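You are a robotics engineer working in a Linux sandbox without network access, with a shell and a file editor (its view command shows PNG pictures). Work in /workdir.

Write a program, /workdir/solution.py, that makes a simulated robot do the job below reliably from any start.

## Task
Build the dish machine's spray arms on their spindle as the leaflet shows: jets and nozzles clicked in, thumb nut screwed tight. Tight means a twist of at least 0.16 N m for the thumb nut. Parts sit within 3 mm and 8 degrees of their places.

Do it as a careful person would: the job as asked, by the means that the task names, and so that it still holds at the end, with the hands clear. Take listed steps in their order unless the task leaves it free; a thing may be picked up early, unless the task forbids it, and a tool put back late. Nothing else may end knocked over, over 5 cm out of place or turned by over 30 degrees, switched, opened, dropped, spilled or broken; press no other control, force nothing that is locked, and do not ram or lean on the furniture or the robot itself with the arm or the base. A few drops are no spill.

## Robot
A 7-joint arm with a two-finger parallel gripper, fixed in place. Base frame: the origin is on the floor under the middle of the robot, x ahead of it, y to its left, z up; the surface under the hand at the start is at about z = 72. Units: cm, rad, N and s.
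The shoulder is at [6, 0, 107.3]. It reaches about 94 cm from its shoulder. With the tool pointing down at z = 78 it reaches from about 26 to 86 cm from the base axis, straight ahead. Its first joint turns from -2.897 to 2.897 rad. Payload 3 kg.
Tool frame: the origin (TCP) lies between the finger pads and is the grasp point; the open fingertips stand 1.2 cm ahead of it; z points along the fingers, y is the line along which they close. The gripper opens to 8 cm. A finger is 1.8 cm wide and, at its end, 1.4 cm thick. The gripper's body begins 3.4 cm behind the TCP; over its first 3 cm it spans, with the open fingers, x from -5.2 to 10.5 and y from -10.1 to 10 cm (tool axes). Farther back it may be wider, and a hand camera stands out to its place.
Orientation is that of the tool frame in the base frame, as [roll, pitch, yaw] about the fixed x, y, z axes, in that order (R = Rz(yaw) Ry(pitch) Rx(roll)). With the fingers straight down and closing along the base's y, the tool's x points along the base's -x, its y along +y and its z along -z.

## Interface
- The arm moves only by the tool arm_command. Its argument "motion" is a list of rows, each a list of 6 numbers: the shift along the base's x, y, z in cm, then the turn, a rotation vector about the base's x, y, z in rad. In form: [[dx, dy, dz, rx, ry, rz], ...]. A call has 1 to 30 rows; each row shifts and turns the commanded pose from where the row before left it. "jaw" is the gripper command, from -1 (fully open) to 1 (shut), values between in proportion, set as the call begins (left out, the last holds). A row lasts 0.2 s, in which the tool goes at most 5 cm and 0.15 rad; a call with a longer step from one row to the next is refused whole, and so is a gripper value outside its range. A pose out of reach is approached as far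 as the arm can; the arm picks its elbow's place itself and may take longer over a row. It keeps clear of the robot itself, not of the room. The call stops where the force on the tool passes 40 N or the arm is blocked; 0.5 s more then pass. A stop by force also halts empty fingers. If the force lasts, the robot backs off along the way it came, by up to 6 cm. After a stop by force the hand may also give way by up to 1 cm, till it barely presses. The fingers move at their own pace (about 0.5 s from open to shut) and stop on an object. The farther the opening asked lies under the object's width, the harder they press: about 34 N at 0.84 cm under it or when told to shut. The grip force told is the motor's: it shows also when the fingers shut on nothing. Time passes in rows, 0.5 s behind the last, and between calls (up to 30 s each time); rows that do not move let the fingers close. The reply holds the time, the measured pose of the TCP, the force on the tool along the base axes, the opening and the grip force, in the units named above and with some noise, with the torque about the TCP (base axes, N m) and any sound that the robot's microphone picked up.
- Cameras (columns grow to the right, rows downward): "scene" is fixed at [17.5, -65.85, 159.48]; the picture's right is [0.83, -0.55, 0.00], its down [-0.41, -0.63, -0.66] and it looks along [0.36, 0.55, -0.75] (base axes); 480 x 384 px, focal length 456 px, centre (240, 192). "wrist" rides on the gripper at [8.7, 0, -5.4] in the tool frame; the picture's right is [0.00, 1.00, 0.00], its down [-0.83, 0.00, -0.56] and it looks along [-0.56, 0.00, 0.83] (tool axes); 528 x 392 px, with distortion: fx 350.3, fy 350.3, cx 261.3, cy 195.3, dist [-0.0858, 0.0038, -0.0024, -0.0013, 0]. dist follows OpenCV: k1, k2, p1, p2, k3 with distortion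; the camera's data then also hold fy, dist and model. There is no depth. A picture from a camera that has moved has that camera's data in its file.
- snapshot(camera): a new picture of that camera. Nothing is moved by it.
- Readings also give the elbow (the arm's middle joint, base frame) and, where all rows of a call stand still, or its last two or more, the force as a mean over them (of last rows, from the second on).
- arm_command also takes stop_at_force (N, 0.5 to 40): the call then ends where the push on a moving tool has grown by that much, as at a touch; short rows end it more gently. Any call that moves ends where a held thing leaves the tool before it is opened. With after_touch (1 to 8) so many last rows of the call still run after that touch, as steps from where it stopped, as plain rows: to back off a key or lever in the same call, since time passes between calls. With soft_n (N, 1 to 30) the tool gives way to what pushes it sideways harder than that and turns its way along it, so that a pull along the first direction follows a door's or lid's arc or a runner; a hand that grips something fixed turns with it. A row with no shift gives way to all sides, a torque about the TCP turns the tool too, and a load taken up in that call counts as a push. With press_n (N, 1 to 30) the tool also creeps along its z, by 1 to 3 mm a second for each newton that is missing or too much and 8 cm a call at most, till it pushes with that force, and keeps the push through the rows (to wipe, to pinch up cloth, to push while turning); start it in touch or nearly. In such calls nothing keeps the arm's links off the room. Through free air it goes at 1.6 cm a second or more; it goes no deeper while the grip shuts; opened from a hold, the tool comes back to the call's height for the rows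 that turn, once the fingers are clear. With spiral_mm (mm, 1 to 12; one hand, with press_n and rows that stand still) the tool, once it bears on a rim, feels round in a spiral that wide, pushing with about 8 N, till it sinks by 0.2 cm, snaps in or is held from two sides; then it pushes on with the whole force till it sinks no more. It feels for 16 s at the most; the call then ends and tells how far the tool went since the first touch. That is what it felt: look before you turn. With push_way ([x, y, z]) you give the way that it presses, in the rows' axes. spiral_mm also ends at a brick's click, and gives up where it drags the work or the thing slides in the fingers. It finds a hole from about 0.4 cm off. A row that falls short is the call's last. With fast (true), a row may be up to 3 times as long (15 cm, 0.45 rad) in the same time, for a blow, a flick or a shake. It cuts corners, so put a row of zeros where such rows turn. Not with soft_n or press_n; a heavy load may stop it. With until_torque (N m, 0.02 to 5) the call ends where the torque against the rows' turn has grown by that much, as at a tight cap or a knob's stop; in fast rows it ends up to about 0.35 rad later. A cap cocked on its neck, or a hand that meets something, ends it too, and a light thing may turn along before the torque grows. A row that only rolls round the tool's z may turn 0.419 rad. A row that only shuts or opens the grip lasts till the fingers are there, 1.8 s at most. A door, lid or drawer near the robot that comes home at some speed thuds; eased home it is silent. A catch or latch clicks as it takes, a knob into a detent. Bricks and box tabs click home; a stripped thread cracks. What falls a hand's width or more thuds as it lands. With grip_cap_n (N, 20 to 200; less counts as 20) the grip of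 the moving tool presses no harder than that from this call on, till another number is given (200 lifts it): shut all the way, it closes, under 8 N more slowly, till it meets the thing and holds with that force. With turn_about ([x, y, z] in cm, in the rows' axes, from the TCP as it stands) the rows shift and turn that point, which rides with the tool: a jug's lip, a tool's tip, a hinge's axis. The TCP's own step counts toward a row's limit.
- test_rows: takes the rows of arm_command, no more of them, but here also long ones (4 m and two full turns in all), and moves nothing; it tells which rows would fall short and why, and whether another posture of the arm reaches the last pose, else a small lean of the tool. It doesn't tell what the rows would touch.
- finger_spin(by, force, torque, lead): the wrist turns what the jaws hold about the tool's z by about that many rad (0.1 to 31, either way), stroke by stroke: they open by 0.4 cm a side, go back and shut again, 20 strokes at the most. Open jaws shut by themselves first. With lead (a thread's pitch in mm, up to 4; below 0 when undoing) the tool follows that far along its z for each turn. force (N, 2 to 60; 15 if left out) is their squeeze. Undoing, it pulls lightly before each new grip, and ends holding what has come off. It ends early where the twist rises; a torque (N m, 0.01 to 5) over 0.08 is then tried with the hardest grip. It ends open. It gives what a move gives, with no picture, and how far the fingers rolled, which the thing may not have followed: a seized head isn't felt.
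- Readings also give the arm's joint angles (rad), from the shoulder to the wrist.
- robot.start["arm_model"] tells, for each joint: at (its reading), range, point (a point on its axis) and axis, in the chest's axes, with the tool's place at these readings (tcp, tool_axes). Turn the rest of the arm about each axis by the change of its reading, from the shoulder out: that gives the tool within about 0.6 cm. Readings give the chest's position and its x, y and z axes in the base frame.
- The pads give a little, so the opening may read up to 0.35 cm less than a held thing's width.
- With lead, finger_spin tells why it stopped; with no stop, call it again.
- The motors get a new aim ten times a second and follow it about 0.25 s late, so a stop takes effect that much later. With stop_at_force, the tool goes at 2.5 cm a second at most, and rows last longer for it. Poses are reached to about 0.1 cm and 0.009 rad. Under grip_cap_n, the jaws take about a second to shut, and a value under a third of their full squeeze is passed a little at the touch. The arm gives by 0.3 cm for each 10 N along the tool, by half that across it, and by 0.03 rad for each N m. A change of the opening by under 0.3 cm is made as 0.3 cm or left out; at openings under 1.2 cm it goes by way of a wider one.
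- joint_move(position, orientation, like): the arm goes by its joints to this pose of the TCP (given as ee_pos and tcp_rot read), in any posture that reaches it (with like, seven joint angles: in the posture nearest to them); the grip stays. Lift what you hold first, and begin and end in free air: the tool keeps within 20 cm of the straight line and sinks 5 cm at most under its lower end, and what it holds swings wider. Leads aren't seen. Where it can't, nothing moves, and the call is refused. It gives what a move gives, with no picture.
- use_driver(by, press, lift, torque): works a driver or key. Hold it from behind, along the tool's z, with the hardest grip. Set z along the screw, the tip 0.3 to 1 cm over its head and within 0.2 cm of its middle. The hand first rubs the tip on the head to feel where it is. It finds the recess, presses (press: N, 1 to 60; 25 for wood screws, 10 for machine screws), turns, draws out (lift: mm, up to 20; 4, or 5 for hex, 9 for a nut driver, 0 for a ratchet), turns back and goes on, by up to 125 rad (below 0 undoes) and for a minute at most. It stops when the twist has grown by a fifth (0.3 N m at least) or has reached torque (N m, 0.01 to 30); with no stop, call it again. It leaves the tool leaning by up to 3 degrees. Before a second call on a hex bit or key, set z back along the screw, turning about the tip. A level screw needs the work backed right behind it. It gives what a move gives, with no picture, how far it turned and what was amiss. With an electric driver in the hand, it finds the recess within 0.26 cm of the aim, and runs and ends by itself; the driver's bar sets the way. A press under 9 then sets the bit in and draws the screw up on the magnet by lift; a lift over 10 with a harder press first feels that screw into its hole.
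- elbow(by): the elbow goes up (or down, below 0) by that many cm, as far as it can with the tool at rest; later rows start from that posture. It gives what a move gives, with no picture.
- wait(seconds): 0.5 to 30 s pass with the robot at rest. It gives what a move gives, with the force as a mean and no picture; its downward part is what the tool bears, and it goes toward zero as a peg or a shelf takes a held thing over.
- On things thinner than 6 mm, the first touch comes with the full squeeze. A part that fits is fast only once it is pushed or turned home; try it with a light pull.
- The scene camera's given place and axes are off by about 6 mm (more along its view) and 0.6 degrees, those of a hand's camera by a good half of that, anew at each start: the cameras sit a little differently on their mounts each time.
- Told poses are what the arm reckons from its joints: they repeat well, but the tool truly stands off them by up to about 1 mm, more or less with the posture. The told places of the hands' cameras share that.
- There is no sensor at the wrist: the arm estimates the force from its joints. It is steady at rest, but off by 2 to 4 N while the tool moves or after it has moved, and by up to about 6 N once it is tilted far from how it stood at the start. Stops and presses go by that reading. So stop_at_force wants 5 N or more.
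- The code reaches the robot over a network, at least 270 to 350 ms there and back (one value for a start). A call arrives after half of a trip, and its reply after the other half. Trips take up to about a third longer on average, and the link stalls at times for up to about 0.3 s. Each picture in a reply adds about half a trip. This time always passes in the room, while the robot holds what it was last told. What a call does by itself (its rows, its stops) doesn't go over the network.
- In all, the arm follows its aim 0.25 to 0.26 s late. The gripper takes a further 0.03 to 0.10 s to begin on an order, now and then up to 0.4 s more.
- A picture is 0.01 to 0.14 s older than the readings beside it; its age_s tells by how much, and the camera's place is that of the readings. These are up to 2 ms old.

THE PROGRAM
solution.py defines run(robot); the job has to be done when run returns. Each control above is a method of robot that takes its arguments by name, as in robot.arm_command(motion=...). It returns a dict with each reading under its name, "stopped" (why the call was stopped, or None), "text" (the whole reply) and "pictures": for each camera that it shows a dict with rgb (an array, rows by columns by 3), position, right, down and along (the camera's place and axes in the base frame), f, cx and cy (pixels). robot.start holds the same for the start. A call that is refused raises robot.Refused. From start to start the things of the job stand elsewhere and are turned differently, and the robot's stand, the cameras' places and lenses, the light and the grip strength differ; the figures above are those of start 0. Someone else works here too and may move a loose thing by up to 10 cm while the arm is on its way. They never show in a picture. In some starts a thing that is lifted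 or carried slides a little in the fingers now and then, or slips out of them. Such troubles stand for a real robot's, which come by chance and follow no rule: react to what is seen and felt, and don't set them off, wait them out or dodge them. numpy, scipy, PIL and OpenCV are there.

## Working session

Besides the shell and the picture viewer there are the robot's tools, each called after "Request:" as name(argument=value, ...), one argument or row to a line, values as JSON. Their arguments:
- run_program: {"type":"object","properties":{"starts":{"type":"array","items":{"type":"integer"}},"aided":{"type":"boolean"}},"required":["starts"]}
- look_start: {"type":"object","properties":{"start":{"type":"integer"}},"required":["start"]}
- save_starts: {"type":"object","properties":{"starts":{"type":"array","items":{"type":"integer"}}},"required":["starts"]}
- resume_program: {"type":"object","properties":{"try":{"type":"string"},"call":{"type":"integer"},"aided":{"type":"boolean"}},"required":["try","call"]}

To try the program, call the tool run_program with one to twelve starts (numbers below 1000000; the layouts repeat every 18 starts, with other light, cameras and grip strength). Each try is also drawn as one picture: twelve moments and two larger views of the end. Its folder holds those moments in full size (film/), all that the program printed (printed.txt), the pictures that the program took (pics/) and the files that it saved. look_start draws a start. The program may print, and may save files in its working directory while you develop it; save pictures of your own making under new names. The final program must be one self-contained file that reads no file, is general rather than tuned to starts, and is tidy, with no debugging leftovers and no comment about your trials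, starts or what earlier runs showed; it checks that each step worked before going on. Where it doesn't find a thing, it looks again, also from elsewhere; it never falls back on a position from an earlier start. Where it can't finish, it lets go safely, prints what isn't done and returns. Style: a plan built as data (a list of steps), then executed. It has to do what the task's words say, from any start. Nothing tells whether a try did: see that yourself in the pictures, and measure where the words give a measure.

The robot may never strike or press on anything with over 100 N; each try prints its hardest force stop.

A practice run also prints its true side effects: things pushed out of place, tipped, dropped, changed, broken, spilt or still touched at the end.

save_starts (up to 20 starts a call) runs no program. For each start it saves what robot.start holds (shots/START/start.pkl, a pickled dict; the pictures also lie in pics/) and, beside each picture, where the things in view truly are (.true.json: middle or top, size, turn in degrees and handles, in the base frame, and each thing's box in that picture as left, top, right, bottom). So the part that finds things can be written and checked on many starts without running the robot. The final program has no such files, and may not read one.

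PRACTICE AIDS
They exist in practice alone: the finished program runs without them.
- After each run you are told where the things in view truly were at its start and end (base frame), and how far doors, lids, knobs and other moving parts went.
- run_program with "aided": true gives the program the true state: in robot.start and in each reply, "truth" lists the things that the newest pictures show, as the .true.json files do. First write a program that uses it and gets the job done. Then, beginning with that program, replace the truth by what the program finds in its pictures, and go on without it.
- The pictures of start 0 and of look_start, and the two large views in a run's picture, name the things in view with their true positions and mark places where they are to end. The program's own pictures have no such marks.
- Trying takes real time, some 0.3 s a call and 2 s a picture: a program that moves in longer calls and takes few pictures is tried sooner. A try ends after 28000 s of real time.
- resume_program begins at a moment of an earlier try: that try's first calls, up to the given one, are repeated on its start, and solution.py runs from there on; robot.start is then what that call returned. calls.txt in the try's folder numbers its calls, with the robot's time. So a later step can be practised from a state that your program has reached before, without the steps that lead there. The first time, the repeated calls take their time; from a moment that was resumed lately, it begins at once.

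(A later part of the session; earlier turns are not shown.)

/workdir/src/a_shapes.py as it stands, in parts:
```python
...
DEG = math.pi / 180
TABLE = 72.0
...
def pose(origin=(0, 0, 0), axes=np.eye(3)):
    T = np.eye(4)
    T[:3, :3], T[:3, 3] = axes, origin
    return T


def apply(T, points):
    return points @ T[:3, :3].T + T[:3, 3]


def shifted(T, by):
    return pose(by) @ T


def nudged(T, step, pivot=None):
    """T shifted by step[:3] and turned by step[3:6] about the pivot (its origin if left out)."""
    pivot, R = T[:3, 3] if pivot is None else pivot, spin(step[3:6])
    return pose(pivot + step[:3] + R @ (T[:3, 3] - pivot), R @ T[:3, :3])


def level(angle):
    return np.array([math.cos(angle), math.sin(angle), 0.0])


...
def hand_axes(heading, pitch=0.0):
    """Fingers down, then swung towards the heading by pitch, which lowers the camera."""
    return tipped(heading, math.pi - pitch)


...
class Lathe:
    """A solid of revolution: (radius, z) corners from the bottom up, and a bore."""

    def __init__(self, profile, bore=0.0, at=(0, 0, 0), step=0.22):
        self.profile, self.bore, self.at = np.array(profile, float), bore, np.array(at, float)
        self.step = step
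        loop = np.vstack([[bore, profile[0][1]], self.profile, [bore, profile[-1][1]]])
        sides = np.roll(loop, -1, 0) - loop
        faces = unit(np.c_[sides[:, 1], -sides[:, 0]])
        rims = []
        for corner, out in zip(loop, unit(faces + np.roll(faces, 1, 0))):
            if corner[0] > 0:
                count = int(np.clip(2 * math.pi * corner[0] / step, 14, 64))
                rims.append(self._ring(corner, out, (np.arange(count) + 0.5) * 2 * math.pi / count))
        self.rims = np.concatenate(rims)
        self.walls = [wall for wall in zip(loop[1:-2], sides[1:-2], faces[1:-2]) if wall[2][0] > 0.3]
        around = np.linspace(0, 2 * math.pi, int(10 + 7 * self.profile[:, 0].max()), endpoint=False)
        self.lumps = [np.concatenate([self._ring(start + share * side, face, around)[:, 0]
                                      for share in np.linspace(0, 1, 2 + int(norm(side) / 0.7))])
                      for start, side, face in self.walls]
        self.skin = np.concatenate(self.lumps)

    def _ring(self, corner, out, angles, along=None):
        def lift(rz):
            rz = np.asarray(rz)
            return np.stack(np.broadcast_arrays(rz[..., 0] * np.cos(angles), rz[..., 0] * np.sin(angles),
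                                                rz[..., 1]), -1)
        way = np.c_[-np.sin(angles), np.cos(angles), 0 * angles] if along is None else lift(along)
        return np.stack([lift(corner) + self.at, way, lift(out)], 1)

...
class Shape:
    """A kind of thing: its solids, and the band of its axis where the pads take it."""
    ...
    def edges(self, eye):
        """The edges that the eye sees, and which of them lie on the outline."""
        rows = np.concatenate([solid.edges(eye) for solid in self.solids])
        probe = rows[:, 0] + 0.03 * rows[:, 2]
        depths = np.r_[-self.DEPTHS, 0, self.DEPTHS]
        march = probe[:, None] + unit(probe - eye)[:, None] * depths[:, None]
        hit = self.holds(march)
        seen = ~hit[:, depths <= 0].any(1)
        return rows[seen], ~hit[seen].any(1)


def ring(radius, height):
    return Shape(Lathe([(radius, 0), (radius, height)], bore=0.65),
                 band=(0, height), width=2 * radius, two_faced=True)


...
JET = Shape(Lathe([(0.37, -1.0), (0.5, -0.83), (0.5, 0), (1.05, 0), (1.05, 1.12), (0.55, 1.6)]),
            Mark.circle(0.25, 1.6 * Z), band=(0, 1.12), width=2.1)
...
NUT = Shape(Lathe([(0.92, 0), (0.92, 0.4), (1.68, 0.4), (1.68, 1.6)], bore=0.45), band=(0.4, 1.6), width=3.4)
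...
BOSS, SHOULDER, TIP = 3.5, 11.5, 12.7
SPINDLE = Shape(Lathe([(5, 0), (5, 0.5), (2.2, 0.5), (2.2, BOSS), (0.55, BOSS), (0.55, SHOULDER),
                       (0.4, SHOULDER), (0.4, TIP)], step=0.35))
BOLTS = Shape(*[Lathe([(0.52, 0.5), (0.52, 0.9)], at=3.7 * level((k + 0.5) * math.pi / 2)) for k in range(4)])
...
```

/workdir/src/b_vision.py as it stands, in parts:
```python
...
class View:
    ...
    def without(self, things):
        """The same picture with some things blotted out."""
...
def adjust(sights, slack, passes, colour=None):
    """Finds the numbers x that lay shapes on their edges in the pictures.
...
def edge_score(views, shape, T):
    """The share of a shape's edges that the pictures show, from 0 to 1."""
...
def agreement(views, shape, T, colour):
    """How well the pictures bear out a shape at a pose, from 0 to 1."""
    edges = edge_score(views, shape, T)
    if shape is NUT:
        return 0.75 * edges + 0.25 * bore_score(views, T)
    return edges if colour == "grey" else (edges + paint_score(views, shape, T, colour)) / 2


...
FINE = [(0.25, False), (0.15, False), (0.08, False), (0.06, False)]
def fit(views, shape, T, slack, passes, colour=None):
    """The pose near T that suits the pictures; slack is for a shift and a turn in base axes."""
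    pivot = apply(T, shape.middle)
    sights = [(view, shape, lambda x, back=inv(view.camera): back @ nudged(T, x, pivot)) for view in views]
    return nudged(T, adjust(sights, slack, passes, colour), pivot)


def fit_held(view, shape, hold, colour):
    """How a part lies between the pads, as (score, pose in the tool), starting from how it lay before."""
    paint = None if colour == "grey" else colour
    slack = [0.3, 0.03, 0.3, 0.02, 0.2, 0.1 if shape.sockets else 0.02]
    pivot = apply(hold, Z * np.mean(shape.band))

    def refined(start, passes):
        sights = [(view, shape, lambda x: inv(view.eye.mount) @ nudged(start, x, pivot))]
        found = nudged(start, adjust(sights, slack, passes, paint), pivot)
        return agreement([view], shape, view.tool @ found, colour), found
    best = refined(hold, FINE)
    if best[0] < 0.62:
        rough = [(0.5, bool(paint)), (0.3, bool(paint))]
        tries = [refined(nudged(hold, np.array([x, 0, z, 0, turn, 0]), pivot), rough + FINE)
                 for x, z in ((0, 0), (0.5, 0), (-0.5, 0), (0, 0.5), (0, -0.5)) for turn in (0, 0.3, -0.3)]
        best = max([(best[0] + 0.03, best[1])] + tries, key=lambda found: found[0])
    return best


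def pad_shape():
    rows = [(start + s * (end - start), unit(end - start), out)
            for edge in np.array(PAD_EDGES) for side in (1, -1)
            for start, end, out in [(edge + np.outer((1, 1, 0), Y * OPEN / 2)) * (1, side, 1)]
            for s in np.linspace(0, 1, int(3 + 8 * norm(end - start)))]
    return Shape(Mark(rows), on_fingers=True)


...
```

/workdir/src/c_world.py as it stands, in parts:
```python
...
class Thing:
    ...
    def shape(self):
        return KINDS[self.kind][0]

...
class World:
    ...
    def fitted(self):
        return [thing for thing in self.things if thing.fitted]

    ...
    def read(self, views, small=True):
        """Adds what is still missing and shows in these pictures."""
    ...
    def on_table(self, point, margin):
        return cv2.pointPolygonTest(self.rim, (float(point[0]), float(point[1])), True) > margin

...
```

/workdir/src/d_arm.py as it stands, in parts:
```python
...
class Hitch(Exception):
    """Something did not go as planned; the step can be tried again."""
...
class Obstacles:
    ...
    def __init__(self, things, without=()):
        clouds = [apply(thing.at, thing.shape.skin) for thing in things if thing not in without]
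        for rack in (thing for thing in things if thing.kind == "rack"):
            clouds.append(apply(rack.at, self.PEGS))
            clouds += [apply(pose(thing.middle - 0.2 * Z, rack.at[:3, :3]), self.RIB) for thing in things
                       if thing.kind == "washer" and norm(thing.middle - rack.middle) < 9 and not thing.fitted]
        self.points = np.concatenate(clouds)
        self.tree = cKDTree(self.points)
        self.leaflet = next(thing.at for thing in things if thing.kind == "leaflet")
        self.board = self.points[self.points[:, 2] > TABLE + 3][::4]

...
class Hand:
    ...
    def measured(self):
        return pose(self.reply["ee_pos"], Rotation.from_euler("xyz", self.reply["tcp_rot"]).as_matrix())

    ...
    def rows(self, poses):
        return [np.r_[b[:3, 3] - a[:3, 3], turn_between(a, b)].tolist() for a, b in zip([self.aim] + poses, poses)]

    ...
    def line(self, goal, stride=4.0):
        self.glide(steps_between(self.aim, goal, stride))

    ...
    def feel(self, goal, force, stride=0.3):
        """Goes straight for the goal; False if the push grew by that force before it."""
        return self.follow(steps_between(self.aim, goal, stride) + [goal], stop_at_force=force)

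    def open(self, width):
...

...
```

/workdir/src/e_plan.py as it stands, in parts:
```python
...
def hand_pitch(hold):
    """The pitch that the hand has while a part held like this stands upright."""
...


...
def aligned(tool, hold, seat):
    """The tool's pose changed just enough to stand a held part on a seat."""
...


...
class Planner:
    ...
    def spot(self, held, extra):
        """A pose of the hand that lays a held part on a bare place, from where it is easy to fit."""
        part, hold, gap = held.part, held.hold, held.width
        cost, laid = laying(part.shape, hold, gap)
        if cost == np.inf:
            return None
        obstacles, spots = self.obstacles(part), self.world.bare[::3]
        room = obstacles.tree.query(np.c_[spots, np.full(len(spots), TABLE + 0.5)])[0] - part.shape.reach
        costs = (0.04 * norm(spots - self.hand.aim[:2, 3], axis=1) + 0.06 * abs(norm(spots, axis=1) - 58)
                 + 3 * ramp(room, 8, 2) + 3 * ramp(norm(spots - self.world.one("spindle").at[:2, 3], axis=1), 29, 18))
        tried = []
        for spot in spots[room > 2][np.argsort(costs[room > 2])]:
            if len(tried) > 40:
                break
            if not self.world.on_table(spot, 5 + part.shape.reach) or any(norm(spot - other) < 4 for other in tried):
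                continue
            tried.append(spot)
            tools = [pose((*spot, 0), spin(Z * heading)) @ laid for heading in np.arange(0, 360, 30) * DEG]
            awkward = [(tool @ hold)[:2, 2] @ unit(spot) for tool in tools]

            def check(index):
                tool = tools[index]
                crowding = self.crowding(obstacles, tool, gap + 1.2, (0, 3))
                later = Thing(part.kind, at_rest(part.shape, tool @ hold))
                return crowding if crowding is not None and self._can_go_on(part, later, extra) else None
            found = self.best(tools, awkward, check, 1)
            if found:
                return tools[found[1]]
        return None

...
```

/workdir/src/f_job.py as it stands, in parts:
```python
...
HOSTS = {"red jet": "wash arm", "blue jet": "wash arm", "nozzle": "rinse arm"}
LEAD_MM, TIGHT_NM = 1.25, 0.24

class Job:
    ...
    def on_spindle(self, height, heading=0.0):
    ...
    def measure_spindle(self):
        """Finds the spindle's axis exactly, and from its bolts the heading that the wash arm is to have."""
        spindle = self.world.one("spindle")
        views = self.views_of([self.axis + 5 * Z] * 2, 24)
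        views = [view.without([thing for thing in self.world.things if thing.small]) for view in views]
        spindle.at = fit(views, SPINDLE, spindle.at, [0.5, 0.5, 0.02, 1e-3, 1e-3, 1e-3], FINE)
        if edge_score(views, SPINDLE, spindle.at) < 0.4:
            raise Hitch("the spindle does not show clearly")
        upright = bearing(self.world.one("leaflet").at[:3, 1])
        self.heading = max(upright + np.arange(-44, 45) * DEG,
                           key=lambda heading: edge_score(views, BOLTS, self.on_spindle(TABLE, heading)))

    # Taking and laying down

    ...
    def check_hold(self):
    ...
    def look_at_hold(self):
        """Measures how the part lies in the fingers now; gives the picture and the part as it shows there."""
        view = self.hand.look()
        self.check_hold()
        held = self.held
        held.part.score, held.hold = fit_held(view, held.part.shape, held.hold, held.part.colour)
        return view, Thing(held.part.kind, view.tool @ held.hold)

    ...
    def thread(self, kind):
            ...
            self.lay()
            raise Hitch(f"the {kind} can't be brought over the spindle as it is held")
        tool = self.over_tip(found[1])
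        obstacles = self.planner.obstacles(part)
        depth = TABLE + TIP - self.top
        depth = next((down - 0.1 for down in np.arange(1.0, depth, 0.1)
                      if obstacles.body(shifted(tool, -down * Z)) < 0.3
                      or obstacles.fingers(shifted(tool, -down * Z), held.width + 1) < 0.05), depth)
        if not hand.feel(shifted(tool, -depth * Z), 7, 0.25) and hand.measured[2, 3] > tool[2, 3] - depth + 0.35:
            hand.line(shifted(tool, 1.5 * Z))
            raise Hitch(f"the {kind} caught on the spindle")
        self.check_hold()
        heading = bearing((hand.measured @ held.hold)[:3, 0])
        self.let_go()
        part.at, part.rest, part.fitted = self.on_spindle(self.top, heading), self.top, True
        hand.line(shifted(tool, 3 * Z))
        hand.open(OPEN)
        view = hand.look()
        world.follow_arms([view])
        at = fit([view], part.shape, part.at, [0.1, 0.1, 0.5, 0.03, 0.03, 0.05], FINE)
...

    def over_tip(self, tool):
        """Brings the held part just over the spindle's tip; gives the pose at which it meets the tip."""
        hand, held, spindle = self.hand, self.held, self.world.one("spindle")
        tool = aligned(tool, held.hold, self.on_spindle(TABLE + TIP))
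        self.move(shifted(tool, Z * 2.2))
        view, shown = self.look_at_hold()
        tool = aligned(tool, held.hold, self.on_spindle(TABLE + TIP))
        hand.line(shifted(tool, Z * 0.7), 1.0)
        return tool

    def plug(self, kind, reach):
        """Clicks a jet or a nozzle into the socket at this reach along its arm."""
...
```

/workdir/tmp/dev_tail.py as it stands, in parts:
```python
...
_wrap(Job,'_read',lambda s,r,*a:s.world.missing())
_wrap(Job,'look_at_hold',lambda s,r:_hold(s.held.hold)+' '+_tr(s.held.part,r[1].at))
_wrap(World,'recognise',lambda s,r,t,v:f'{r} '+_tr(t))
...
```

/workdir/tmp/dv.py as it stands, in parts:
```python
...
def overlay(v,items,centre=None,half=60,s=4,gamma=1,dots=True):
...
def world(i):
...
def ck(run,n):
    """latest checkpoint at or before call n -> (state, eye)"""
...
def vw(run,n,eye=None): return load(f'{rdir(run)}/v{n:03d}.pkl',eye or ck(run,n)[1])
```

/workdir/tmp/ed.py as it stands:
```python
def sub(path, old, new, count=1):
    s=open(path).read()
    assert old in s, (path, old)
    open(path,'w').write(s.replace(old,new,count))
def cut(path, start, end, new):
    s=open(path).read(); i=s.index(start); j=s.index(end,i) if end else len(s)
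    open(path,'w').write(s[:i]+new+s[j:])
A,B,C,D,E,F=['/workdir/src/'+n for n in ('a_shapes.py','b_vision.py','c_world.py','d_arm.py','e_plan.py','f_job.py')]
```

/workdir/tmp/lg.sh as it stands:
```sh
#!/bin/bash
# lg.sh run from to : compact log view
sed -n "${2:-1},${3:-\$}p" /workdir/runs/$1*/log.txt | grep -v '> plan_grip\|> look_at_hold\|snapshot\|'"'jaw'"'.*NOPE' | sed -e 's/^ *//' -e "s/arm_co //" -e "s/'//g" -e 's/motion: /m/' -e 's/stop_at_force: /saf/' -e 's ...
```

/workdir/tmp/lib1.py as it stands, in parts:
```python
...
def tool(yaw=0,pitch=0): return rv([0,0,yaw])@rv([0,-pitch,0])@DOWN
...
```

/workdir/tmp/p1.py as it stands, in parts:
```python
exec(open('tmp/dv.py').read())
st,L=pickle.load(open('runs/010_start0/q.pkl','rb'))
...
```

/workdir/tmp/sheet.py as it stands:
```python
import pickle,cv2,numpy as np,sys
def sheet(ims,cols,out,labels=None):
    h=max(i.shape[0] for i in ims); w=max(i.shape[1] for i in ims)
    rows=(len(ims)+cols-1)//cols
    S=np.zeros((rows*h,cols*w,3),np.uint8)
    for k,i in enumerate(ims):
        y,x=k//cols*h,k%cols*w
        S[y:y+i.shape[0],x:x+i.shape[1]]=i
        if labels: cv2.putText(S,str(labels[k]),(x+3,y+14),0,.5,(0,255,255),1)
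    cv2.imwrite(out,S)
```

View /workdir/tmp/a.png

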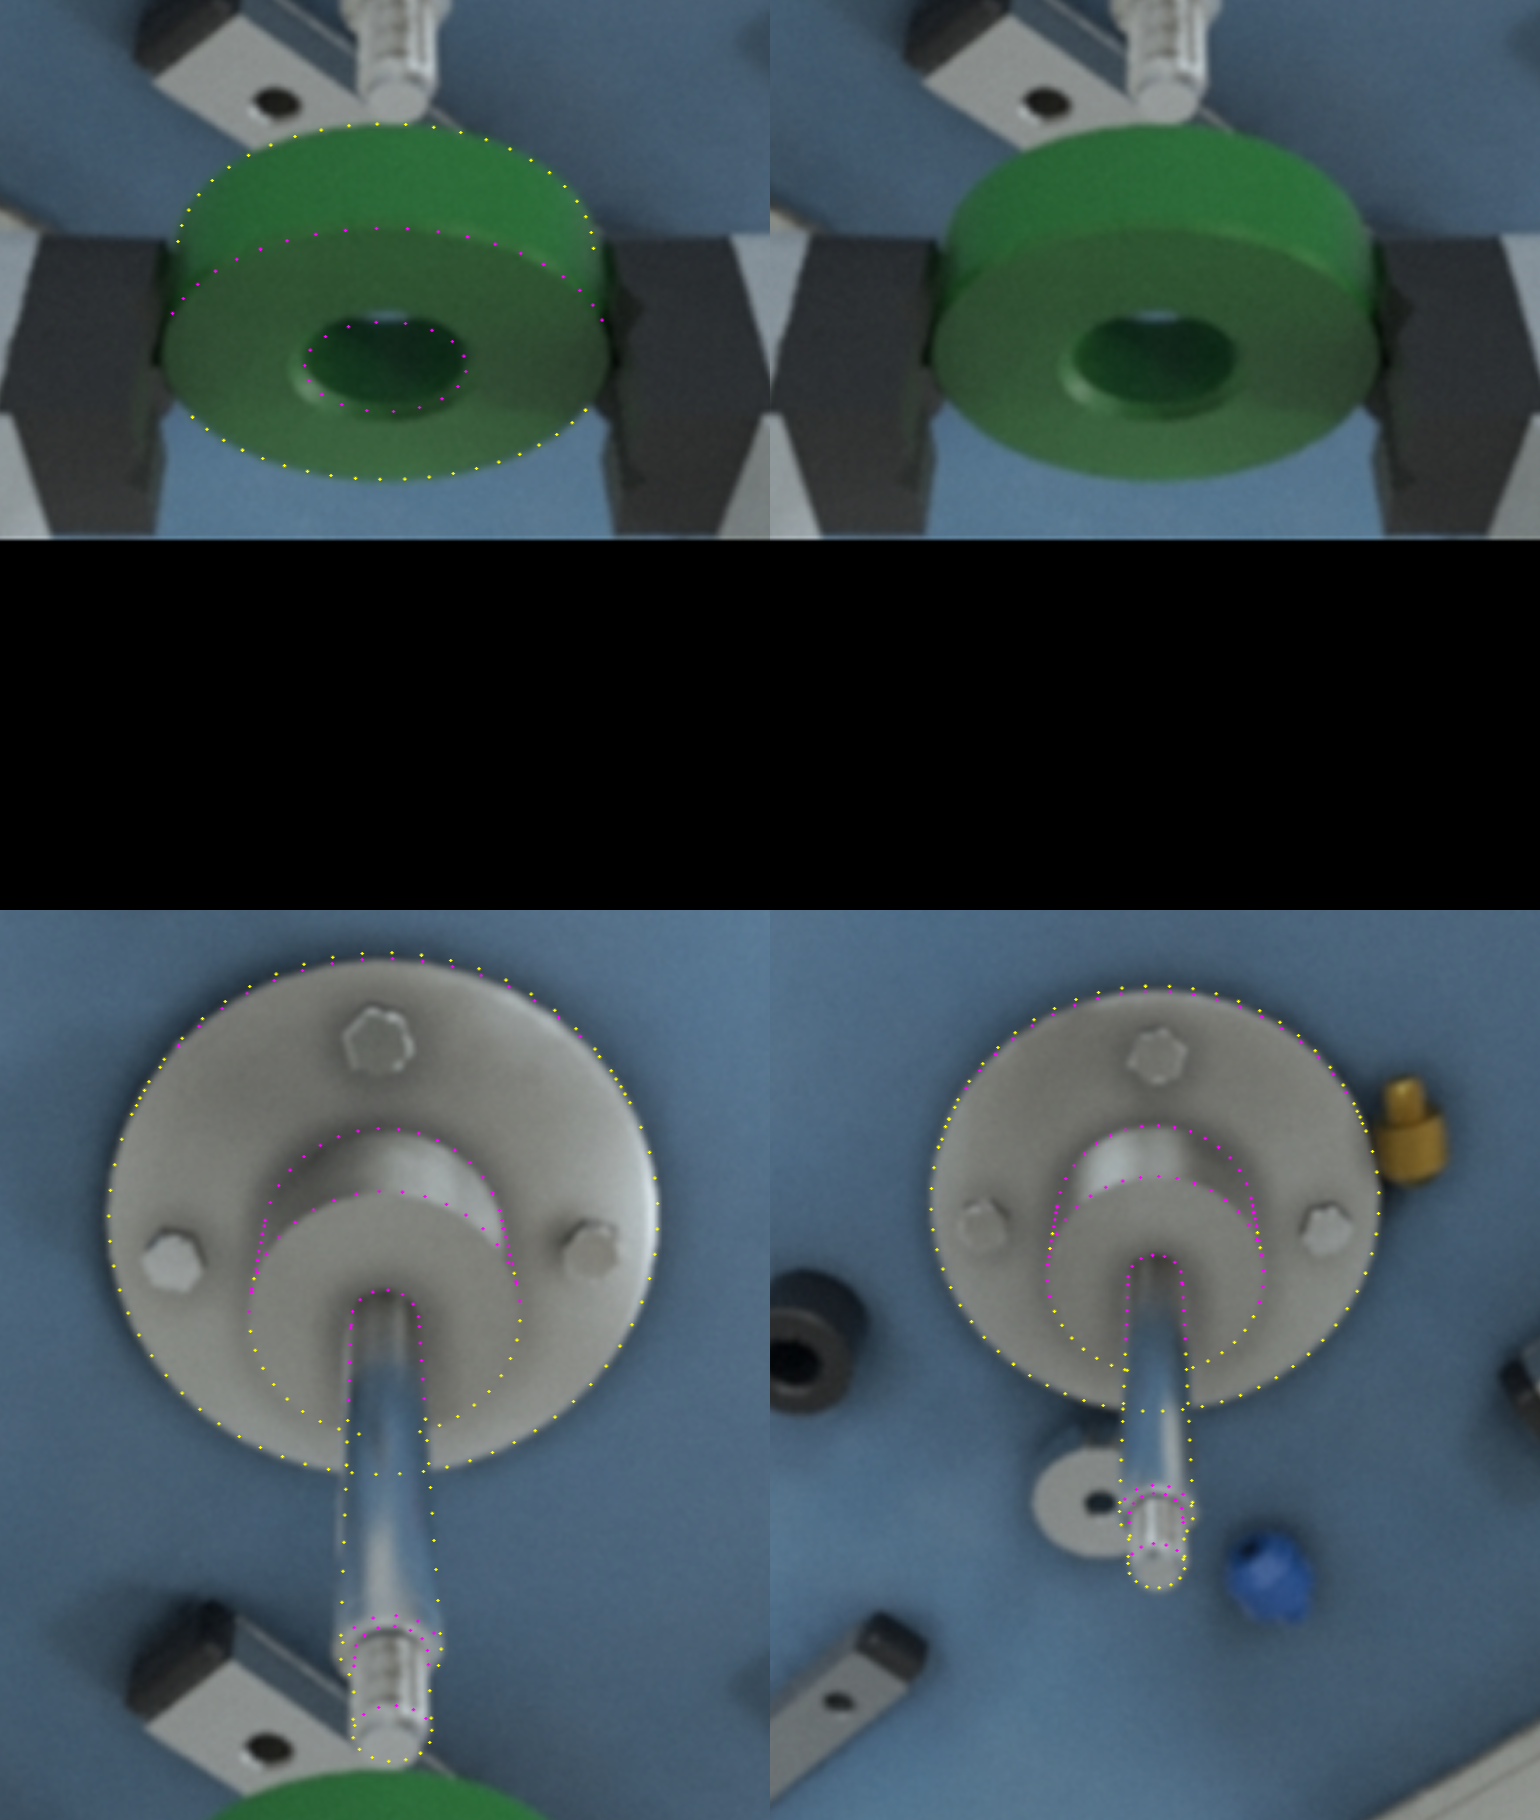

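```bash
cd /workdir && tmp/lg.sh 013 131 175 | grep -v "^#.*jaw" | head -32; cat > tmp/a1.py <<'EOF'
exec(open('tmp/dv.py').read())
st,eye=ck('013',149); w=st['world']; h=st['held']
ims=[]
v=vw('013',48,eye); hold=pose((.54,0,.4),hand_axes(0,104.5*DEG).T)
print(agreement([v],JET,v.tool@hold,'blue'),edge_score([v],JET,v.tool@hold))
ims.append(overlay(v,[(JET,v.tool@hold)],half=(70,60),s=4,gamma=.7))
ims.append(overlay(v,[(JET,v.tool@hold)],half=(70,60),s=4,gamma=.7,dots=False))
s,hold=fit_held(v,JET,hold,'blue'); print(s,hold[:3,3],hand_pitch(hold)/DEG)
ims.append(overlay(v,[(JET,v.tool@hold)],half=(70,60),s=4,gamma=.7))
v=vw('013',60,eye); ims.append(v.rgb[:,:,::-1])
v=vw('013',125,eye); hold=pose((0,0,1.42),hand_axes(0,0).T)
ims.append(overlay(v,[(NUT,v.tool@hold)],half=(80,70),s=3.4))
ims.append(overlay(v,[(NUT,v.tool@hold)],half=(80,70),s=3.4,dots=False))
sheet(ims,3,'tmp/a.png')
EOF
python tmp/a1.py
```

```text
clear the space round the spindle: the fingers met something on their way to the nozzle
> recover
#64 {m4} p=[63.48, -10.51, 78.08] F=[1.3, -1.6, 2.5] gap=2.18 
===== step 2 clear the space round the spindle after call 64 cpu=50
> make_room
> take nozzle@[ 63.64 -10.62 72.55] tilt=89 s=0.79 | err=[-0.06 -0.02 -0.15] ttilt=90 tyaw=61.0
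= plan_grip [ 63.73 -10.45 73.63] head=59 pitch=-45 o=[-0.62 0.35 0.89] pitch=-112.4 y=-1.00 c=3.2 w=2.3 op=3.8 (0.4s)
#66 {m18} p=[63.72, -10.38, 83.58] F=[2.3, -3.0, 2.3] gap=3.78 
= recognise True nozzle@[ 63.68 -10.68 72.76] tilt=91 s=0.82 | err=[-0.02 -0.08 0.06] ttilt=90 tyaw=61.0 (0.3s)
= plan_grip [ 63.8 -10.51 73.65] head=61 pitch=-45 o=[-0.48 0.35 0.77] pitch=-57.2 y=-1.00 c=2.5 w=2.3 op=3.8 (0.4s)
#69 {m6} p=[63.77, -10.55, 77.12] F=[1.1, -2.4, 2.6] gap=3.78 
= recognise True nozzle@[ 63.69 -10.66 72.8 ] tilt=90 s=0.80 | err=[-0.01 -0.06 0.1 ] ttilt=90 tyaw=61.0 (0.6s)
= plan_grip [ 63.79 -10.47 73.6 ] head=61 pitch=-45 o=[-0.41 0.35 0.71] pitch=53.7 y=-1.00 c=2.1 w=2.3 op=3.8 (0.3s)
#72 {m3} p=[63.83, -10.45, 76.61] F=[1.4, -3.2, 2.6] gap=3.78 
#73 {m11, saf8} p=[63.84, -10.48, 73.59] F=[2.0, -4.0, 4.2] gap=3.78 
#75 {m7} p=[63.81, -10.49, 78.55] F=[2.4, -2.6, 2.1] gap=2.23 
= look_at_hold o=[-0.65 0.35 0.8 ] pitch=90.6 y=-1.00 nozzle@[ 63.77 -10.6 77.48] tilt=90 s=0.81 | err=[-0.03 0. -0.22] ttilt=90 tyaw=62.0 (0.0s)
> lay
= spot [49. 31. 73.58] head=-60 pitch=0 (0.1s)
#77 {m23} p=[48.99, 31.02, 77.58] F=[0.1, -1.9, 4.2] gap=2.23 
= look_at_hold o=[-0.74 0.35 0.89] pitch=85.7 y=-1.00 nozzle@[49.38 30.33 76.7 ] tilt=90 s=0.78 | err=[ 0.08 -0.27 -0.2 ] ttilt=89 tyaw=119.0 (0.0s)
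#79 {m3} p=[49.0, 31.08, 75.71] F=[1.1, -0.3, 2.0] gap=2.23 
#80 {m11, saf6} p=[49.0, 31.03, 73.71] F=[2.4, -2.7, 0.8] gap=2.23 
#82 {m5} p=[48.98, 31.02, 79.68] F=[1.2, -1.4, 2.4] gap=3.51 
> take nozzle@[ 52.57 -24.48 72.63] tilt=88 s=0.70 | err=[-0.13 -0.08 -0.07] ttilt=90 tyaw=61.0
= plan_grip [ 52.46 -24.66 73.31] head=-121 pitch=0 o=[0.56 0. 0.68] pitch=88.3 y=-0.00 c=0.2 w=1.48 op=3.0 (0.2s)
#84 {m24} p=[52.54, -24.55, 83.29] F=[1.2, -0.6, 3.0] gap=3.51 
= recognise True nozzle@[ 52.62 -24.51 72.57] tilt=89 s=0.79 | err=[-0.08 -0.11 -0.13] ttilt=90 tyaw=61.0 (0.4s)
0.5051757654092158 0.2673464339060477
0.6790425442101966 [ 0.047 -0.     0.657] 117.86715079271858
```

View /workdir/tmp/a.png

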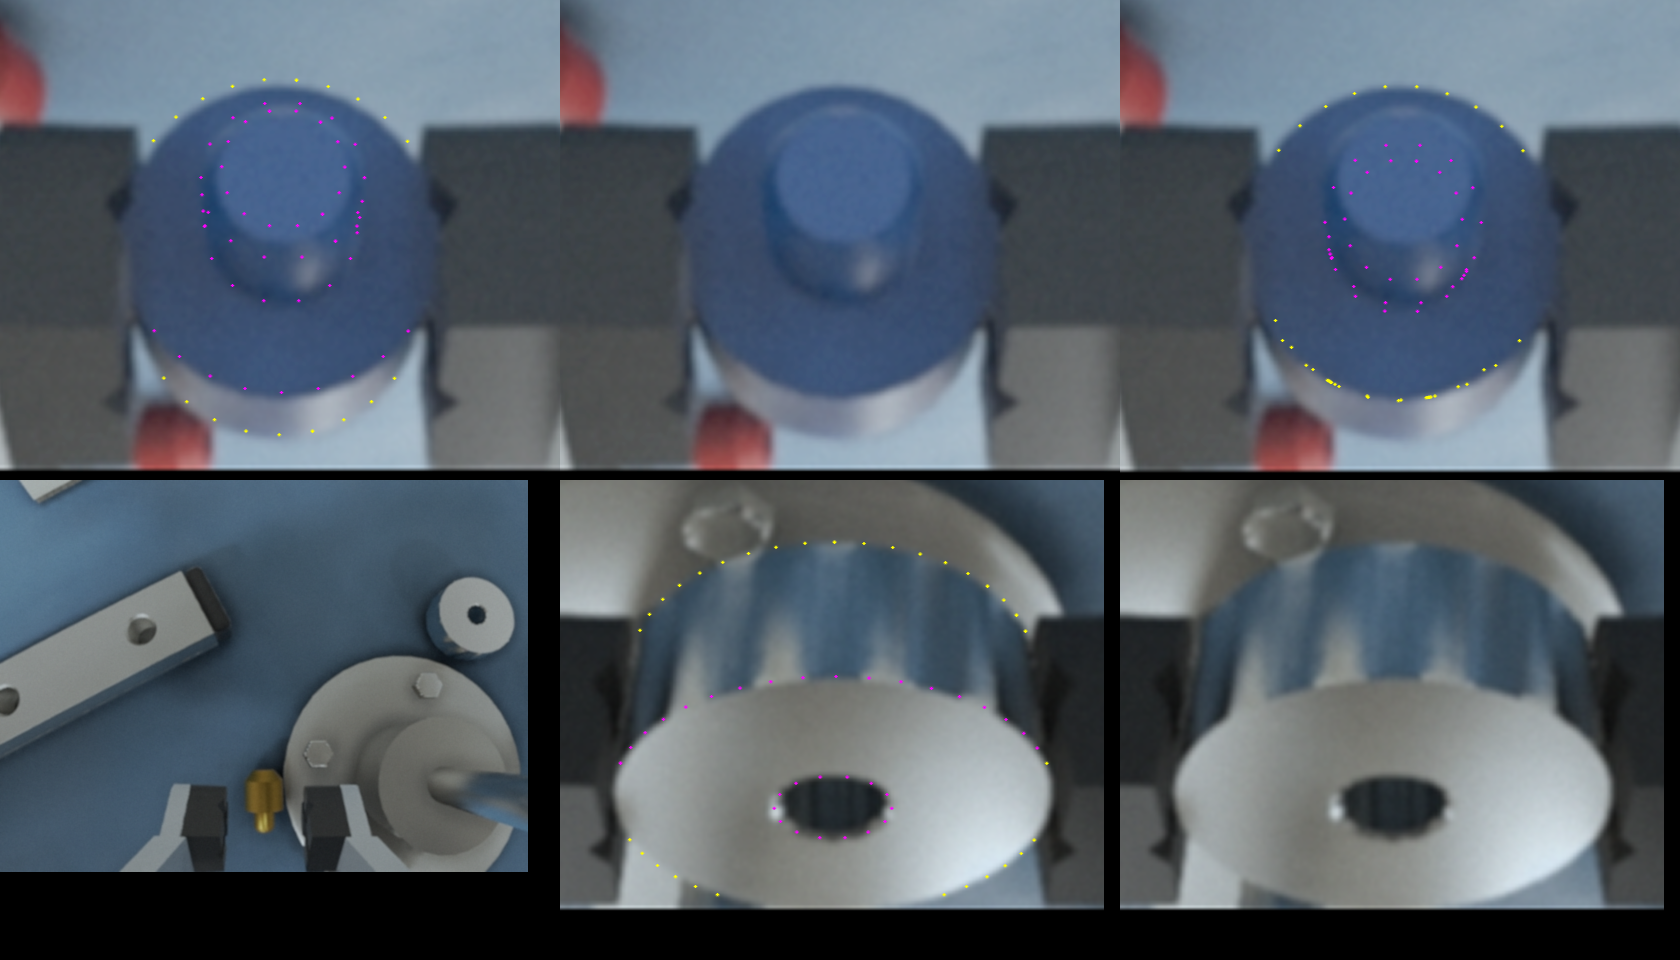

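```bash
cd /workdir && python - <<'EOF'
exec(open('tmp/ed.py').read())
sub(A,'''        self.skin = np.concatenate(self.lumps)
''','''        self.skin = np.concatenate(self.lumps + [self._ring(start + share * side, face, around)[:, 0]
                                                 for start, side, face in zip(loop, sides, faces) if face[1] > 0.95
                                                 for share in np.linspace(0, 1, 2 + int(norm(side) / 0.7))[1:-1]])
''')
sub(A,'(0.55, BOSS), (0.55, SHOULDER)','(0.6, BOSS), (0.6, SHOULDER)')
sub(A,'''    return Shape(Lathe([(radius, 0), (radius, height)], bore=0.65),''','''    return Shape(Lathe([(radius, 0), (radius, height)], bore=0.65, bevel=0.035),''')
sub(A,'at=(0, 0, 0), step=0.22):','at=(0, 0, 0), step=0.22, bevel=0.0):')
sub(A,'rims.append(self._ring(corner, out,','rims.append(self._ring(corner - bevel * out, out,')
sub(A,'probe = rows[:, 0] + 0.03 * rows[:, 2]','probe = rows[:, 0] + 0.06 * rows[:, 2]')
sub(D,'''        self.points = np.concatenate(clouds)
''','''        clouds += [apply(thing.at, BOLTS.skin) for thing in things if thing.kind == "spindle"]
        self.points = np.concatenate(clouds)
''')
cut(B,'def fit_held','def pad_shape','''def fit_held(view, shape, hold):
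    """How a part lies between the pads, as (score, pose in the tool): as it did before, unless it clearly slid."""
    pivot = apply(hold, Z * np.mean(shape.band))

    def refined(start, shift, turn, passes):
        slack = [shift, 0.02, shift, 0.01, turn, 0.1 if shape.sockets else 0.01]
        sights = [(view, shape, lambda x: inv(view.eye.mount) @ nudged(start, x, pivot))]
        found = nudged(start, adjust(sights, slack, passes), pivot)
        return edge_score([view], shape, view.tool @ found), found
    kept = refined(hold, 0.03, 0.02, FINE)
    slid = max((refined(nudged(hold, np.array([x, 0, z, 0, turn, 0]), pivot), 0.3, 0.2, [(0.35, False)] + FINE)
                for x, z in ((0, 0), (0.4, 0), (-0.4, 0), (0, 0.4), (0, -0.4)) for turn in (0, 0.25, -0.25)),
               key=lambda found: found[0])
    return slid if slid[0] > kept[0] + 0.12 else kept


''')
sub(F,'held.hold, held.part.colour)','held.hold)')
sub(F,'''self.on_spindle(TABLE, heading)))
''','''self.on_spindle(TABLE, heading)))
        spindle.at = self.on_spindle(TABLE, self.heading)
''')
sub(F,'''        if not hand.feel(shifted(tool, -depth * Z), 7, 0.25) and hand.measured[2, 3] > tool[2, 3] - depth + 0.35:
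            hand.line(shifted(tool, 1.5 * Z))
            raise Hitch(f"the {kind} caught on the spindle")
''','''        if not self.feel_in(tool, depth, min(depth - 0.15, TIP - SHOULDER + 0.5)):
            hand.line(shifted(tool, 1.5 * Z))
            raise Hitch(f"the {kind} caught on the spindle")
''')
sub(F,'''    def over_tip(self''','''    def feel_in(self, tool, depth, enough):
        """Lowers the held part by depth, feeling round where it catches; False unless it sinks by enough."""
        hand = self.hand
        for aside in FEELERS:
            start = shifted(tool, aside)
            if aside.any():
                hand.line(shifted(start, Z * min(0.3, hand.measured[2, 3] + 0.25 - tool[2, 3])), 0.5)
            hand.feel(shifted(start, -depth * Z), 8, 0.2)
            self.check_hold()
            if hand.measured[2, 3] < tool[2, 3] - enough:
                return True
        return False

    def over_tip(self''')
sub(F,'LEAD_MM, TIGHT','FEELERS = [0 * X] + [0.14 * level(k * 60 * DEG) for k in (0, 3, 1, 4, 2, 5)]\nLEAD_MM, TIGHT')
sub(F,'''        view, shown = self.look_at_hold()
        tool = aligned(tool, held.hold, self.on_spindle(TABLE + TIP))
''','''        view, shown = self.look_at_hold()
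        views = [view.without([shown] + self.world.fitted())]
        at = fit(views, SPINDLE, spindle.at, [0.03, 0.03, 0.02, 1e-3, 1e-3, 1e-3], FINE[1:])
        print("   spindle here", at[:3, 3] - spindle.at[:3, 3], edge_score(views, SPINDLE, at))
        tool = aligned(tool, held.hold, shifted(at, Z * TIP))
''')
sub(E,'self.world.on_table(spot, 5 + part.shape.reach)','self.world.on_table(spot, 9 + part.shape.reach / 2)')
EOF
python tmp/build.py save
```

```text
1942 lines
```

Request:
run_program(
  starts=[3],
  aided=true,
)

```text
start 3: the program ran to its end; ended at 886 s after 462 calls; force stops 0; side effects: none; picture: runs/014_start3/film.png
truly, at the start (base frame, cm): arm bearing middle [58.3, 24.9, 72.5], turned 139.0 degrees; wash arm middle [72.2, 2.8, 73.2], turned 88.0 degrees; arm spacer middle [57.7, -23.8, 73.1], turned 74.0 degrees; rinse arm middle [65.5, -43.4, 73.0], turned -90.0 degrees; thrust washer middle [51.5, -42.6, 74.8], turned -56.0 degrees; red jet middle [46.2, 8.8, 73.0], turned -165.0 degrees; blue jet middle [42.8, -21.7, 73.0], turned 88.0 degrees; blue jet middle [70.9, -20.8, 73.0], turned 168.0 degrees; red jet middle [47.1, -13.1, 73.0], turned -71.0 degrees; rinse nozzle middle [63.7, -10.6, 72.7], turned 61.0 degrees; rinse nozzle middle [73.2, -50.0, 72.7], turned 151.0 degrees; rinse nozzle middle [52.7, -24.4, 72.7], turned 61.0 degrees; rinse nozzle middle [51.2, -57.6, 72.7], turned 144.0 degrees; thumb nut middle [65.6, -21.9, 72.8], turned -12.0 degrees; nozzle rack middle [46.9, -40.8, 73.3], turned -56.0 degrees
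truly, at the end (base frame, cm): wash arm middle [61.5, -16.0, 77.7], turned 15.0 degrees; arm spacer middle [57.7, -23.8, 73.1], turned 74.0 degrees; rinse arm middle [65.5, -43.4, 73.0], turned -90.0 degrees; thrust washer middle [51.5, -42.6, 74.8], turned -56.0 degrees; red jet middle [46.2, 8.8, 73.0], turned -165.0 degrees; blue jet middle [35.4, -24.7, 73.1], turned -89.0 degrees; red jet middle [47.1, -13.1, 73.0], turned -71.0 degrees; rinse nozzle middle [43.7, 28.2, 72.8], turned -59.0 degrees; rinse nozzle middle [73.2, -50.0, 72.7], turned 151.0 degrees; thumb nut middle [38.1, 1.0, 72.8], turned 47.0 degrees; nozzle rack middle [46.9, -40.8, 73.3], turned -56.0 degrees; jet rack middle [57.5, 10.0, 73.2], turned -90.0 degrees
clear the space round the spindle: the arm did not get through: stopped in row 21: the held thing left the tool; the commanded pose is now the measure
clear the space round the spindle: the nozzle is not where it was
first blue jet in an inner socket: the blue jet does not come to lie so that it can be fitted
first blue jet in an inner socket: the blue jet does not come to lie so that it can be fitted
first blue jet in an inner socket: the blue jet does not come to lie so that it can be fitted
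first blue jet in an inner socket: the blue jet does not come to lie so that it can be fitted
Not done: first blue jet in an inner socket; second blue jet in an inner socket; first red jet in an outer socket; second red jet in an outer socket; spacer on the spindle; rinse arm on the spindle; f
```

```bash
cd /workdir && n=$(grep -n "step 3" runs/014_start3/log.txt | head -1 | cut -d: -f1); tmp/lg.sh 014 $n $((n+175)) | grep -v "^#.*jaw" | grep -v "^= follow\|^#.*{m[0-9]*} " | head -75; grep -n "HITCH\|_read" runs/014_start3/log.txt | head -12 | cut -c1-160
```

```text
===== step 3 bearing on the spindle after call 130 cpu=79
> thread bearing
> take bearing@[58.23 24.8 72.36] tilt=0 s=0.85 | err=[-0.07 -0.1 -0.14] ttilt=0 tyaw=139.0
= plan_grip [58.23 24.8 73.32] head=135 pitch=-0 o=[0. 0. 1.46] pitch=0.2 y=-0.00 c=1.3 w=3.6 op=5.1 (0.7s)
= recognise True bearing@[58.24 24.89 72.36] tilt=1 s=0.81 | err=[-0.06 -0.01 -0.14] ttilt=0 tyaw=139.0 (0.3s)
= plan_grip [58.24 24.89 73.32] head=135 pitch=-0 o=[-0.01 0. 1.46] pitch=-0.9 y=-0.00 c=1.3 w=3.6 op=5.1 (0.7s)
= recognise True bearing@[58.27 24.86 72.45] tilt=1 s=0.81 | err=[-0.03 -0.04 -0.05] ttilt=0 tyaw=139.0 (0.3s)
= plan_grip [58.27 24.85 73.35] head=135 pitch=-0 o=[0. 0. 1.4] pitch=0.4 y=0.00 c=1.2 w=3.6 op=5.1 (0.9s)
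#139 {m11, saf8} p=[58.24, 24.89, 73.43] F=[0.6, -0.1, 2.5] gap=5.08 
= look_at_hold o=[0.01 0. 1.4 ] pitch=0.8 y=0.00 bearing@[58.27 24.81 77.4 ] tilt=1 s=0.70 | err=[-0.03 0.01 0. ] ttilt=0 tyaw=139.0 (0.2s)
= look_at_hold o=[0.02 0. 1.41] pitch=0.7 y=0.00 bearing@[ 61.33 -16.08 87.41] tilt=0 s=0.53 | err=[-0.07 0.02 0.01] ttilt=1 tyaw=84.0 (0.2s)
spindle here [0.01 0.01 0. ] 0.6261449485045478
#146 {m28, saf8} p=[61.45, -16.04, 81.77] F=[2.6, 0.3, 1.7] gap=3.46 stopped in row 28["stopped in row 28: the force on the tool changed by as much as was asked; the commanded pose now lies on the row
= thread bearing@[ 61.43 -16.1 76. ] tilt=0 s=0.62 | err=[-0.07 -0.2 0. ] ttilt=0 tyaw=78.0 (3.7s)
===== step 4 wash arm on the spindle after call 150 cpu=82
> thread wash arm
> take wash arm@[72.16 2.67 73.11] tilt=0 s=0.64 yaw=88.0 | err=[-0.04 -0.13 -0.09] ttilt=0 tyaw=88.0
= plan_grip [72.16 2.67 73.83] head=88 pitch=-0 o=[-0. -0. 1.92] pitch=-0.0 y=0.00 c=1.3 w=4.8 op=6.3 (0.5s)
= recognise True wash arm@[72.21 2.68 73.17] tilt=0 s=0.66 yaw=88.0 | err=[ 0.01 -0.12 -0.03] ttilt=0 tyaw=88.0 (0.0s)
= plan_grip [72.21 2.68 73.95] head=88 pitch=-0 o=[-0. 0. 1.98] pitch=-0.1 y=0.00 c=1.3 w=4.8 op=6.3 (0.5s)
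= recognise True wash arm@[72.22 2.69 73.15] tilt=0 s=0.64 yaw=88.0 | err=[ 0.02 -0.11 -0.05] ttilt=0 tyaw=88.0 (0.1s)
= plan_grip [72.22 2.69 73.63] head=88 pitch=-0 o=[-0. 0. 1.68] pitch=-0.1 y=0.00 c=1.3 w=4.8 op=6.3 (0.6s)
#159 {m11, saf8} p=[72.22, 2.74, 73.67] F=[1.5, -1.0, 2.1] gap=6.26 
= look_at_hold o=[-0.02 0. 1.7 ] pitch=-0.2 y=-0.00 wash arm@[72.2 2.71 78.18] tilt=0 s=0.51 yaw=88.1 | err=[-0. -0.09 -0.02] ttilt=0 tyaw=88.0 (0.5s)
= look_at_hold o=[-0.03 0. 1.71] pitch=-0.0 y=-0.00 wash arm@[ 61.44 -16.16 88.05] tilt=0 s=0.58 yaw=15.2 | err=[-0.06 -0.06 -0.05] ttilt=0 tyaw=15.0 (0.5s)
spindle here [0. 0. 0.] 0.0
#166 {m29, saf8} p=[61.42, -16.09, 81.53] F=[0.1, 0.7, -0.7] gap=4.8 
= thread wash arm@[ 61.41 -16.13 77.68] tilt=0 s=0.57 yaw=15.1 | err=[-0.09 -0.13 -0.02] ttilt=0 tyaw=15.0 (3.2s)
===== step 5 first blue jet in an inner socket after call 170 cpu=86
> plug blue jet 6.5
> take blue jet@[ 34.19 -25.01 73.04] tilt=90 s=0.48 | err=[ 0.09 0.19 -0.06] ttilt=90 tyaw=-120.0
= plan_grip [ 33.34 -24.51 73.6 ] head=-30 pitch=15 o=[-1.1 0. 0.86] pitch=-75.0 y=-0.00 c=1.3 w=2.1 op=3.6 (0.1s)
= recognise True blue jet@[ 33.98 -25.21 73.04] tilt=89 s=0.75 | err=[-0.12 -0.01 -0.06] ttilt=90 tyaw=-120.0 (0.4s)
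= plan_grip [ 33.13 -24.71 73.6 ] head=-30 pitch=15 o=[-1.1 0. 0.87] pitch=-74.4 y=0.00 c=1.3 w=2.1 op=3.6 (0.1s)
= recognise True blue jet@[ 33.98 -25.22 73.04] tilt=89 s=0.71 | err=[-0.12 -0.02 -0.06] ttilt=90 tyaw=-120.0 (0.7s)
= plan_grip [ 33.13 -24.72 73.6 ] head=-31 pitch=15 o=[-1.1 0. 0.87] pitch=-74.4 y=0.00 c=1.3 w=2.1 op=3.6 (0.1s)
#179 {m11, saf8} p=[33.12, -24.71, 73.53] F=[1.5, -0.9, 3.1] gap=3.65 
= look_at_hold o=[-0.58 -0. 0.78] pitch=-63.3 y=-0.00 blue jet@[ 33.5 -25.01 77.99] tilt=78 s=0.66 | err=[-0.5 0.29 -0.11] ttilt=90 tyaw=-120.0 (0.2s)
> lay
= spot [ 34. -25. 73.59] head=0 pitch=26 (0.2s)
= look_at_hold o=[-0.58 -0. 0.78] pitch=-63.2 y=-0.00 blue jet@[ 34.52 -25.02 77.02] tilt=89 s=0.69 | err=[-0.58 -0.02 -0.18] ttilt=101 tyaw=-134.0 (0.2s)
#186 {m11, saf6} p=[34.03, -25.02, 73.49] F=[1.2, 0.3, 3.9] gap=1.97 
> take blue jet@[ 34.6 -25.02 73.04] tilt=90 s=0.69 | err=[-0.5 -0.02 -4.16] ttilt=101 tyaw=-134.0
= plan_grip [ 33.61 -25.03 73.6 ] head=0 pitch=15 o=[-1.1 0. 0.86] pitch=-75.0 y=0.00 c=1.3 w=2.1 op=3.6 (0.1s)
= recognise True blue jet@[ 35.26 -25.03 73.04] tilt=89 s=0.75 | err=[-0.14 -0.03 -0.06] ttilt=90 tyaw=-90.0 (0.4s)
= plan_grip [ 34.27 -25.04 73.6 ] head=0 pitch=15 o=[-1.1 0. 0.88] pitch=-73.9 y=0.00 c=1.3 w=2.1 op=3.6 (0.1s)
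= recognise True blue jet@[ 35.26 -25.04 73.05] tilt=89 s=0.70 | err=[-0.14 -0.04 -0.05] ttilt=90 tyaw=-90.0 (0.6s)
= plan_grip [ 34.27 -25.04 73.61] head=0 pitch=15 o=[-1.1 0. 0.88] pitch=-73.9 y=-0.00 c=1.3 w=2.1 op=3.6 (0.1s)
#197 {m11, saf8} p=[34.28, -25.02, 73.55] F=[2.1, -1.8, 3.2] gap=3.58 
= look_at_hold o=[-0.57 -0. 0.83] pitch=-62.8 y=-0.00 blue jet@[ 34.72 -25.03 77.9 ] tilt=78 s=0.67 | err=[-0.68 -0.03 -0.1 ] ttilt=90 tyaw=-90.0 (0.2s)
> lay
= spot [ 34. -25. 73.59] head=0 pitch=26 (0.1s)
= look_at_hold o=[-0.57 -0. 0.83] pitch=-62.7 y=-0.00 blue jet@[ 34.54 -25.04 76.97] tilt=89 s=0.68 | err=[-0.66 -0.04 -0.23] ttilt=101 tyaw=-132.0 (0.2s)
#204 {m11, saf6} p=[34.01, -24.99, 73.57] F=[2.7, 0.1, 3.1] gap=1.97 
> take blue jet@[ 34.58 -24.99 73.04] tilt=90 s=0.68 | err=[-0.62 0.01 -4.16] ttilt=101 tyaw=-132.0
= plan_grip [ 33.6 -24.99 73.6 ] head=-0 pitch=15 o=[-1.1 0. 0.86] pitch=-75.0 y=-0.00 c=1.3 w=2.1 op=3.6 (0.1s)
= recognise True blue jet@[ 35.31 -24.99 73.04] tilt=89 s=0.73 | err=[-0.09 -0.09 -0.06] ttilt=90 tyaw=-90.0 (0.4s)
= plan_grip [ 34.31 -24.99 73.67] head=-0 pitch=15 o=[-1.1 0. 0.94] pitch=-73.8 y=-0.00 c=1.3 w=2.1 op=3.6 (0.1s)
= recognise True blue jet@[ 35.32 -24.99 73.03] tilt=89 s=0.69 | err=[-0.08 -0.09 -0.07] ttilt=90 tyaw=-90.0 (0.6s)
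= plan_grip [ 34.33 -24.99 73.6 ] head=0 pitch=15 o=[-1.1 0. 0.87] pitch=-74.0 y=0.00 c=1.3 w=2.1 op=3.6 (0.1s)
#215 {m11, saf8} p=[34.34, -24.98, 73.53] F=[1.6, -0.4, 2.8] gap=3.58 
= look_at_hold o=[-0.55 -0. 0.83] pitch=-62.9 y=-0.00 blue jet@[ 34.81 -25.02 77.86] tilt=78 s=0.65 | err=[-0.59 -0.02 -0.14] ttilt=90 tyaw=-90.0 (0.2s)
> lay
137:    !! HITCH lay the arm did not get through: stopped in row 21: the held thing left the tool; the commanded pose is now the measured one
138:  !! HITCH make_room the arm did not get through: stopped in row 21: the held thing left the tool; the commanded pose is now the measured one
149:  > _read
150:    = _read [] (0.7s)
164:    !! HITCH take the nozzle is not where it was
165:  !! HITCH make_room the nozzle is not where it was
176:  > _read
177:    = _read [] (2.1s)
477:  !! HITCH plug the blue jet does not come to lie so that it can be fitted
623:  !! HITCH plug the blue jet does not come to lie so that it can be fitted
769:  !! HITCH plug the blue jet does not come to lie so that it can be fitted
915:  !! HITCH plug the blue jet does not come to lie so that it can be fitted
```

```bash
cd /workdir && cat > tmp/a1.py <<'EOF'
exec(open('tmp/dv.py').read())
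st,eye=ck('014',182); w=st['world']
ims=[]
for n in (182,184):
    v=vw('014',n,eye); hold=pose((-1.1,0,.87),hand_axes(0,-75*DEG).T)
    print(v.gap,edge_score([v],JET,v.tool@hold))
    ims.append(overlay(v,[(JET,v.tool@hold)],half=(60,60),s=4,gamma=.6))
    ims.append(overlay(v,[(JET,v.tool@hold)],half=(60,60),s=4,gamma=.6,dots=False))
    s,hold=fit_held(v,JET,hold); print(s,hold[:3,3],hand_pitch(hold)/DEG)
    ims.append(overlay(v,[(JET,v.tool@hold)],half=(60,60),s=4,gamma=.6))
sheet(ims,3,'tmp/a.png')
EOF
python tmp/a1.py
```

```text
1.97 0.14679887113910337
0.6447264511777402 [-0.61  -0.004  0.792] -63.517758169664994
1.97 0.12508839009134998
0.6857702702963354 [-0.577 -0.002  0.783] -63.15937476350029
```

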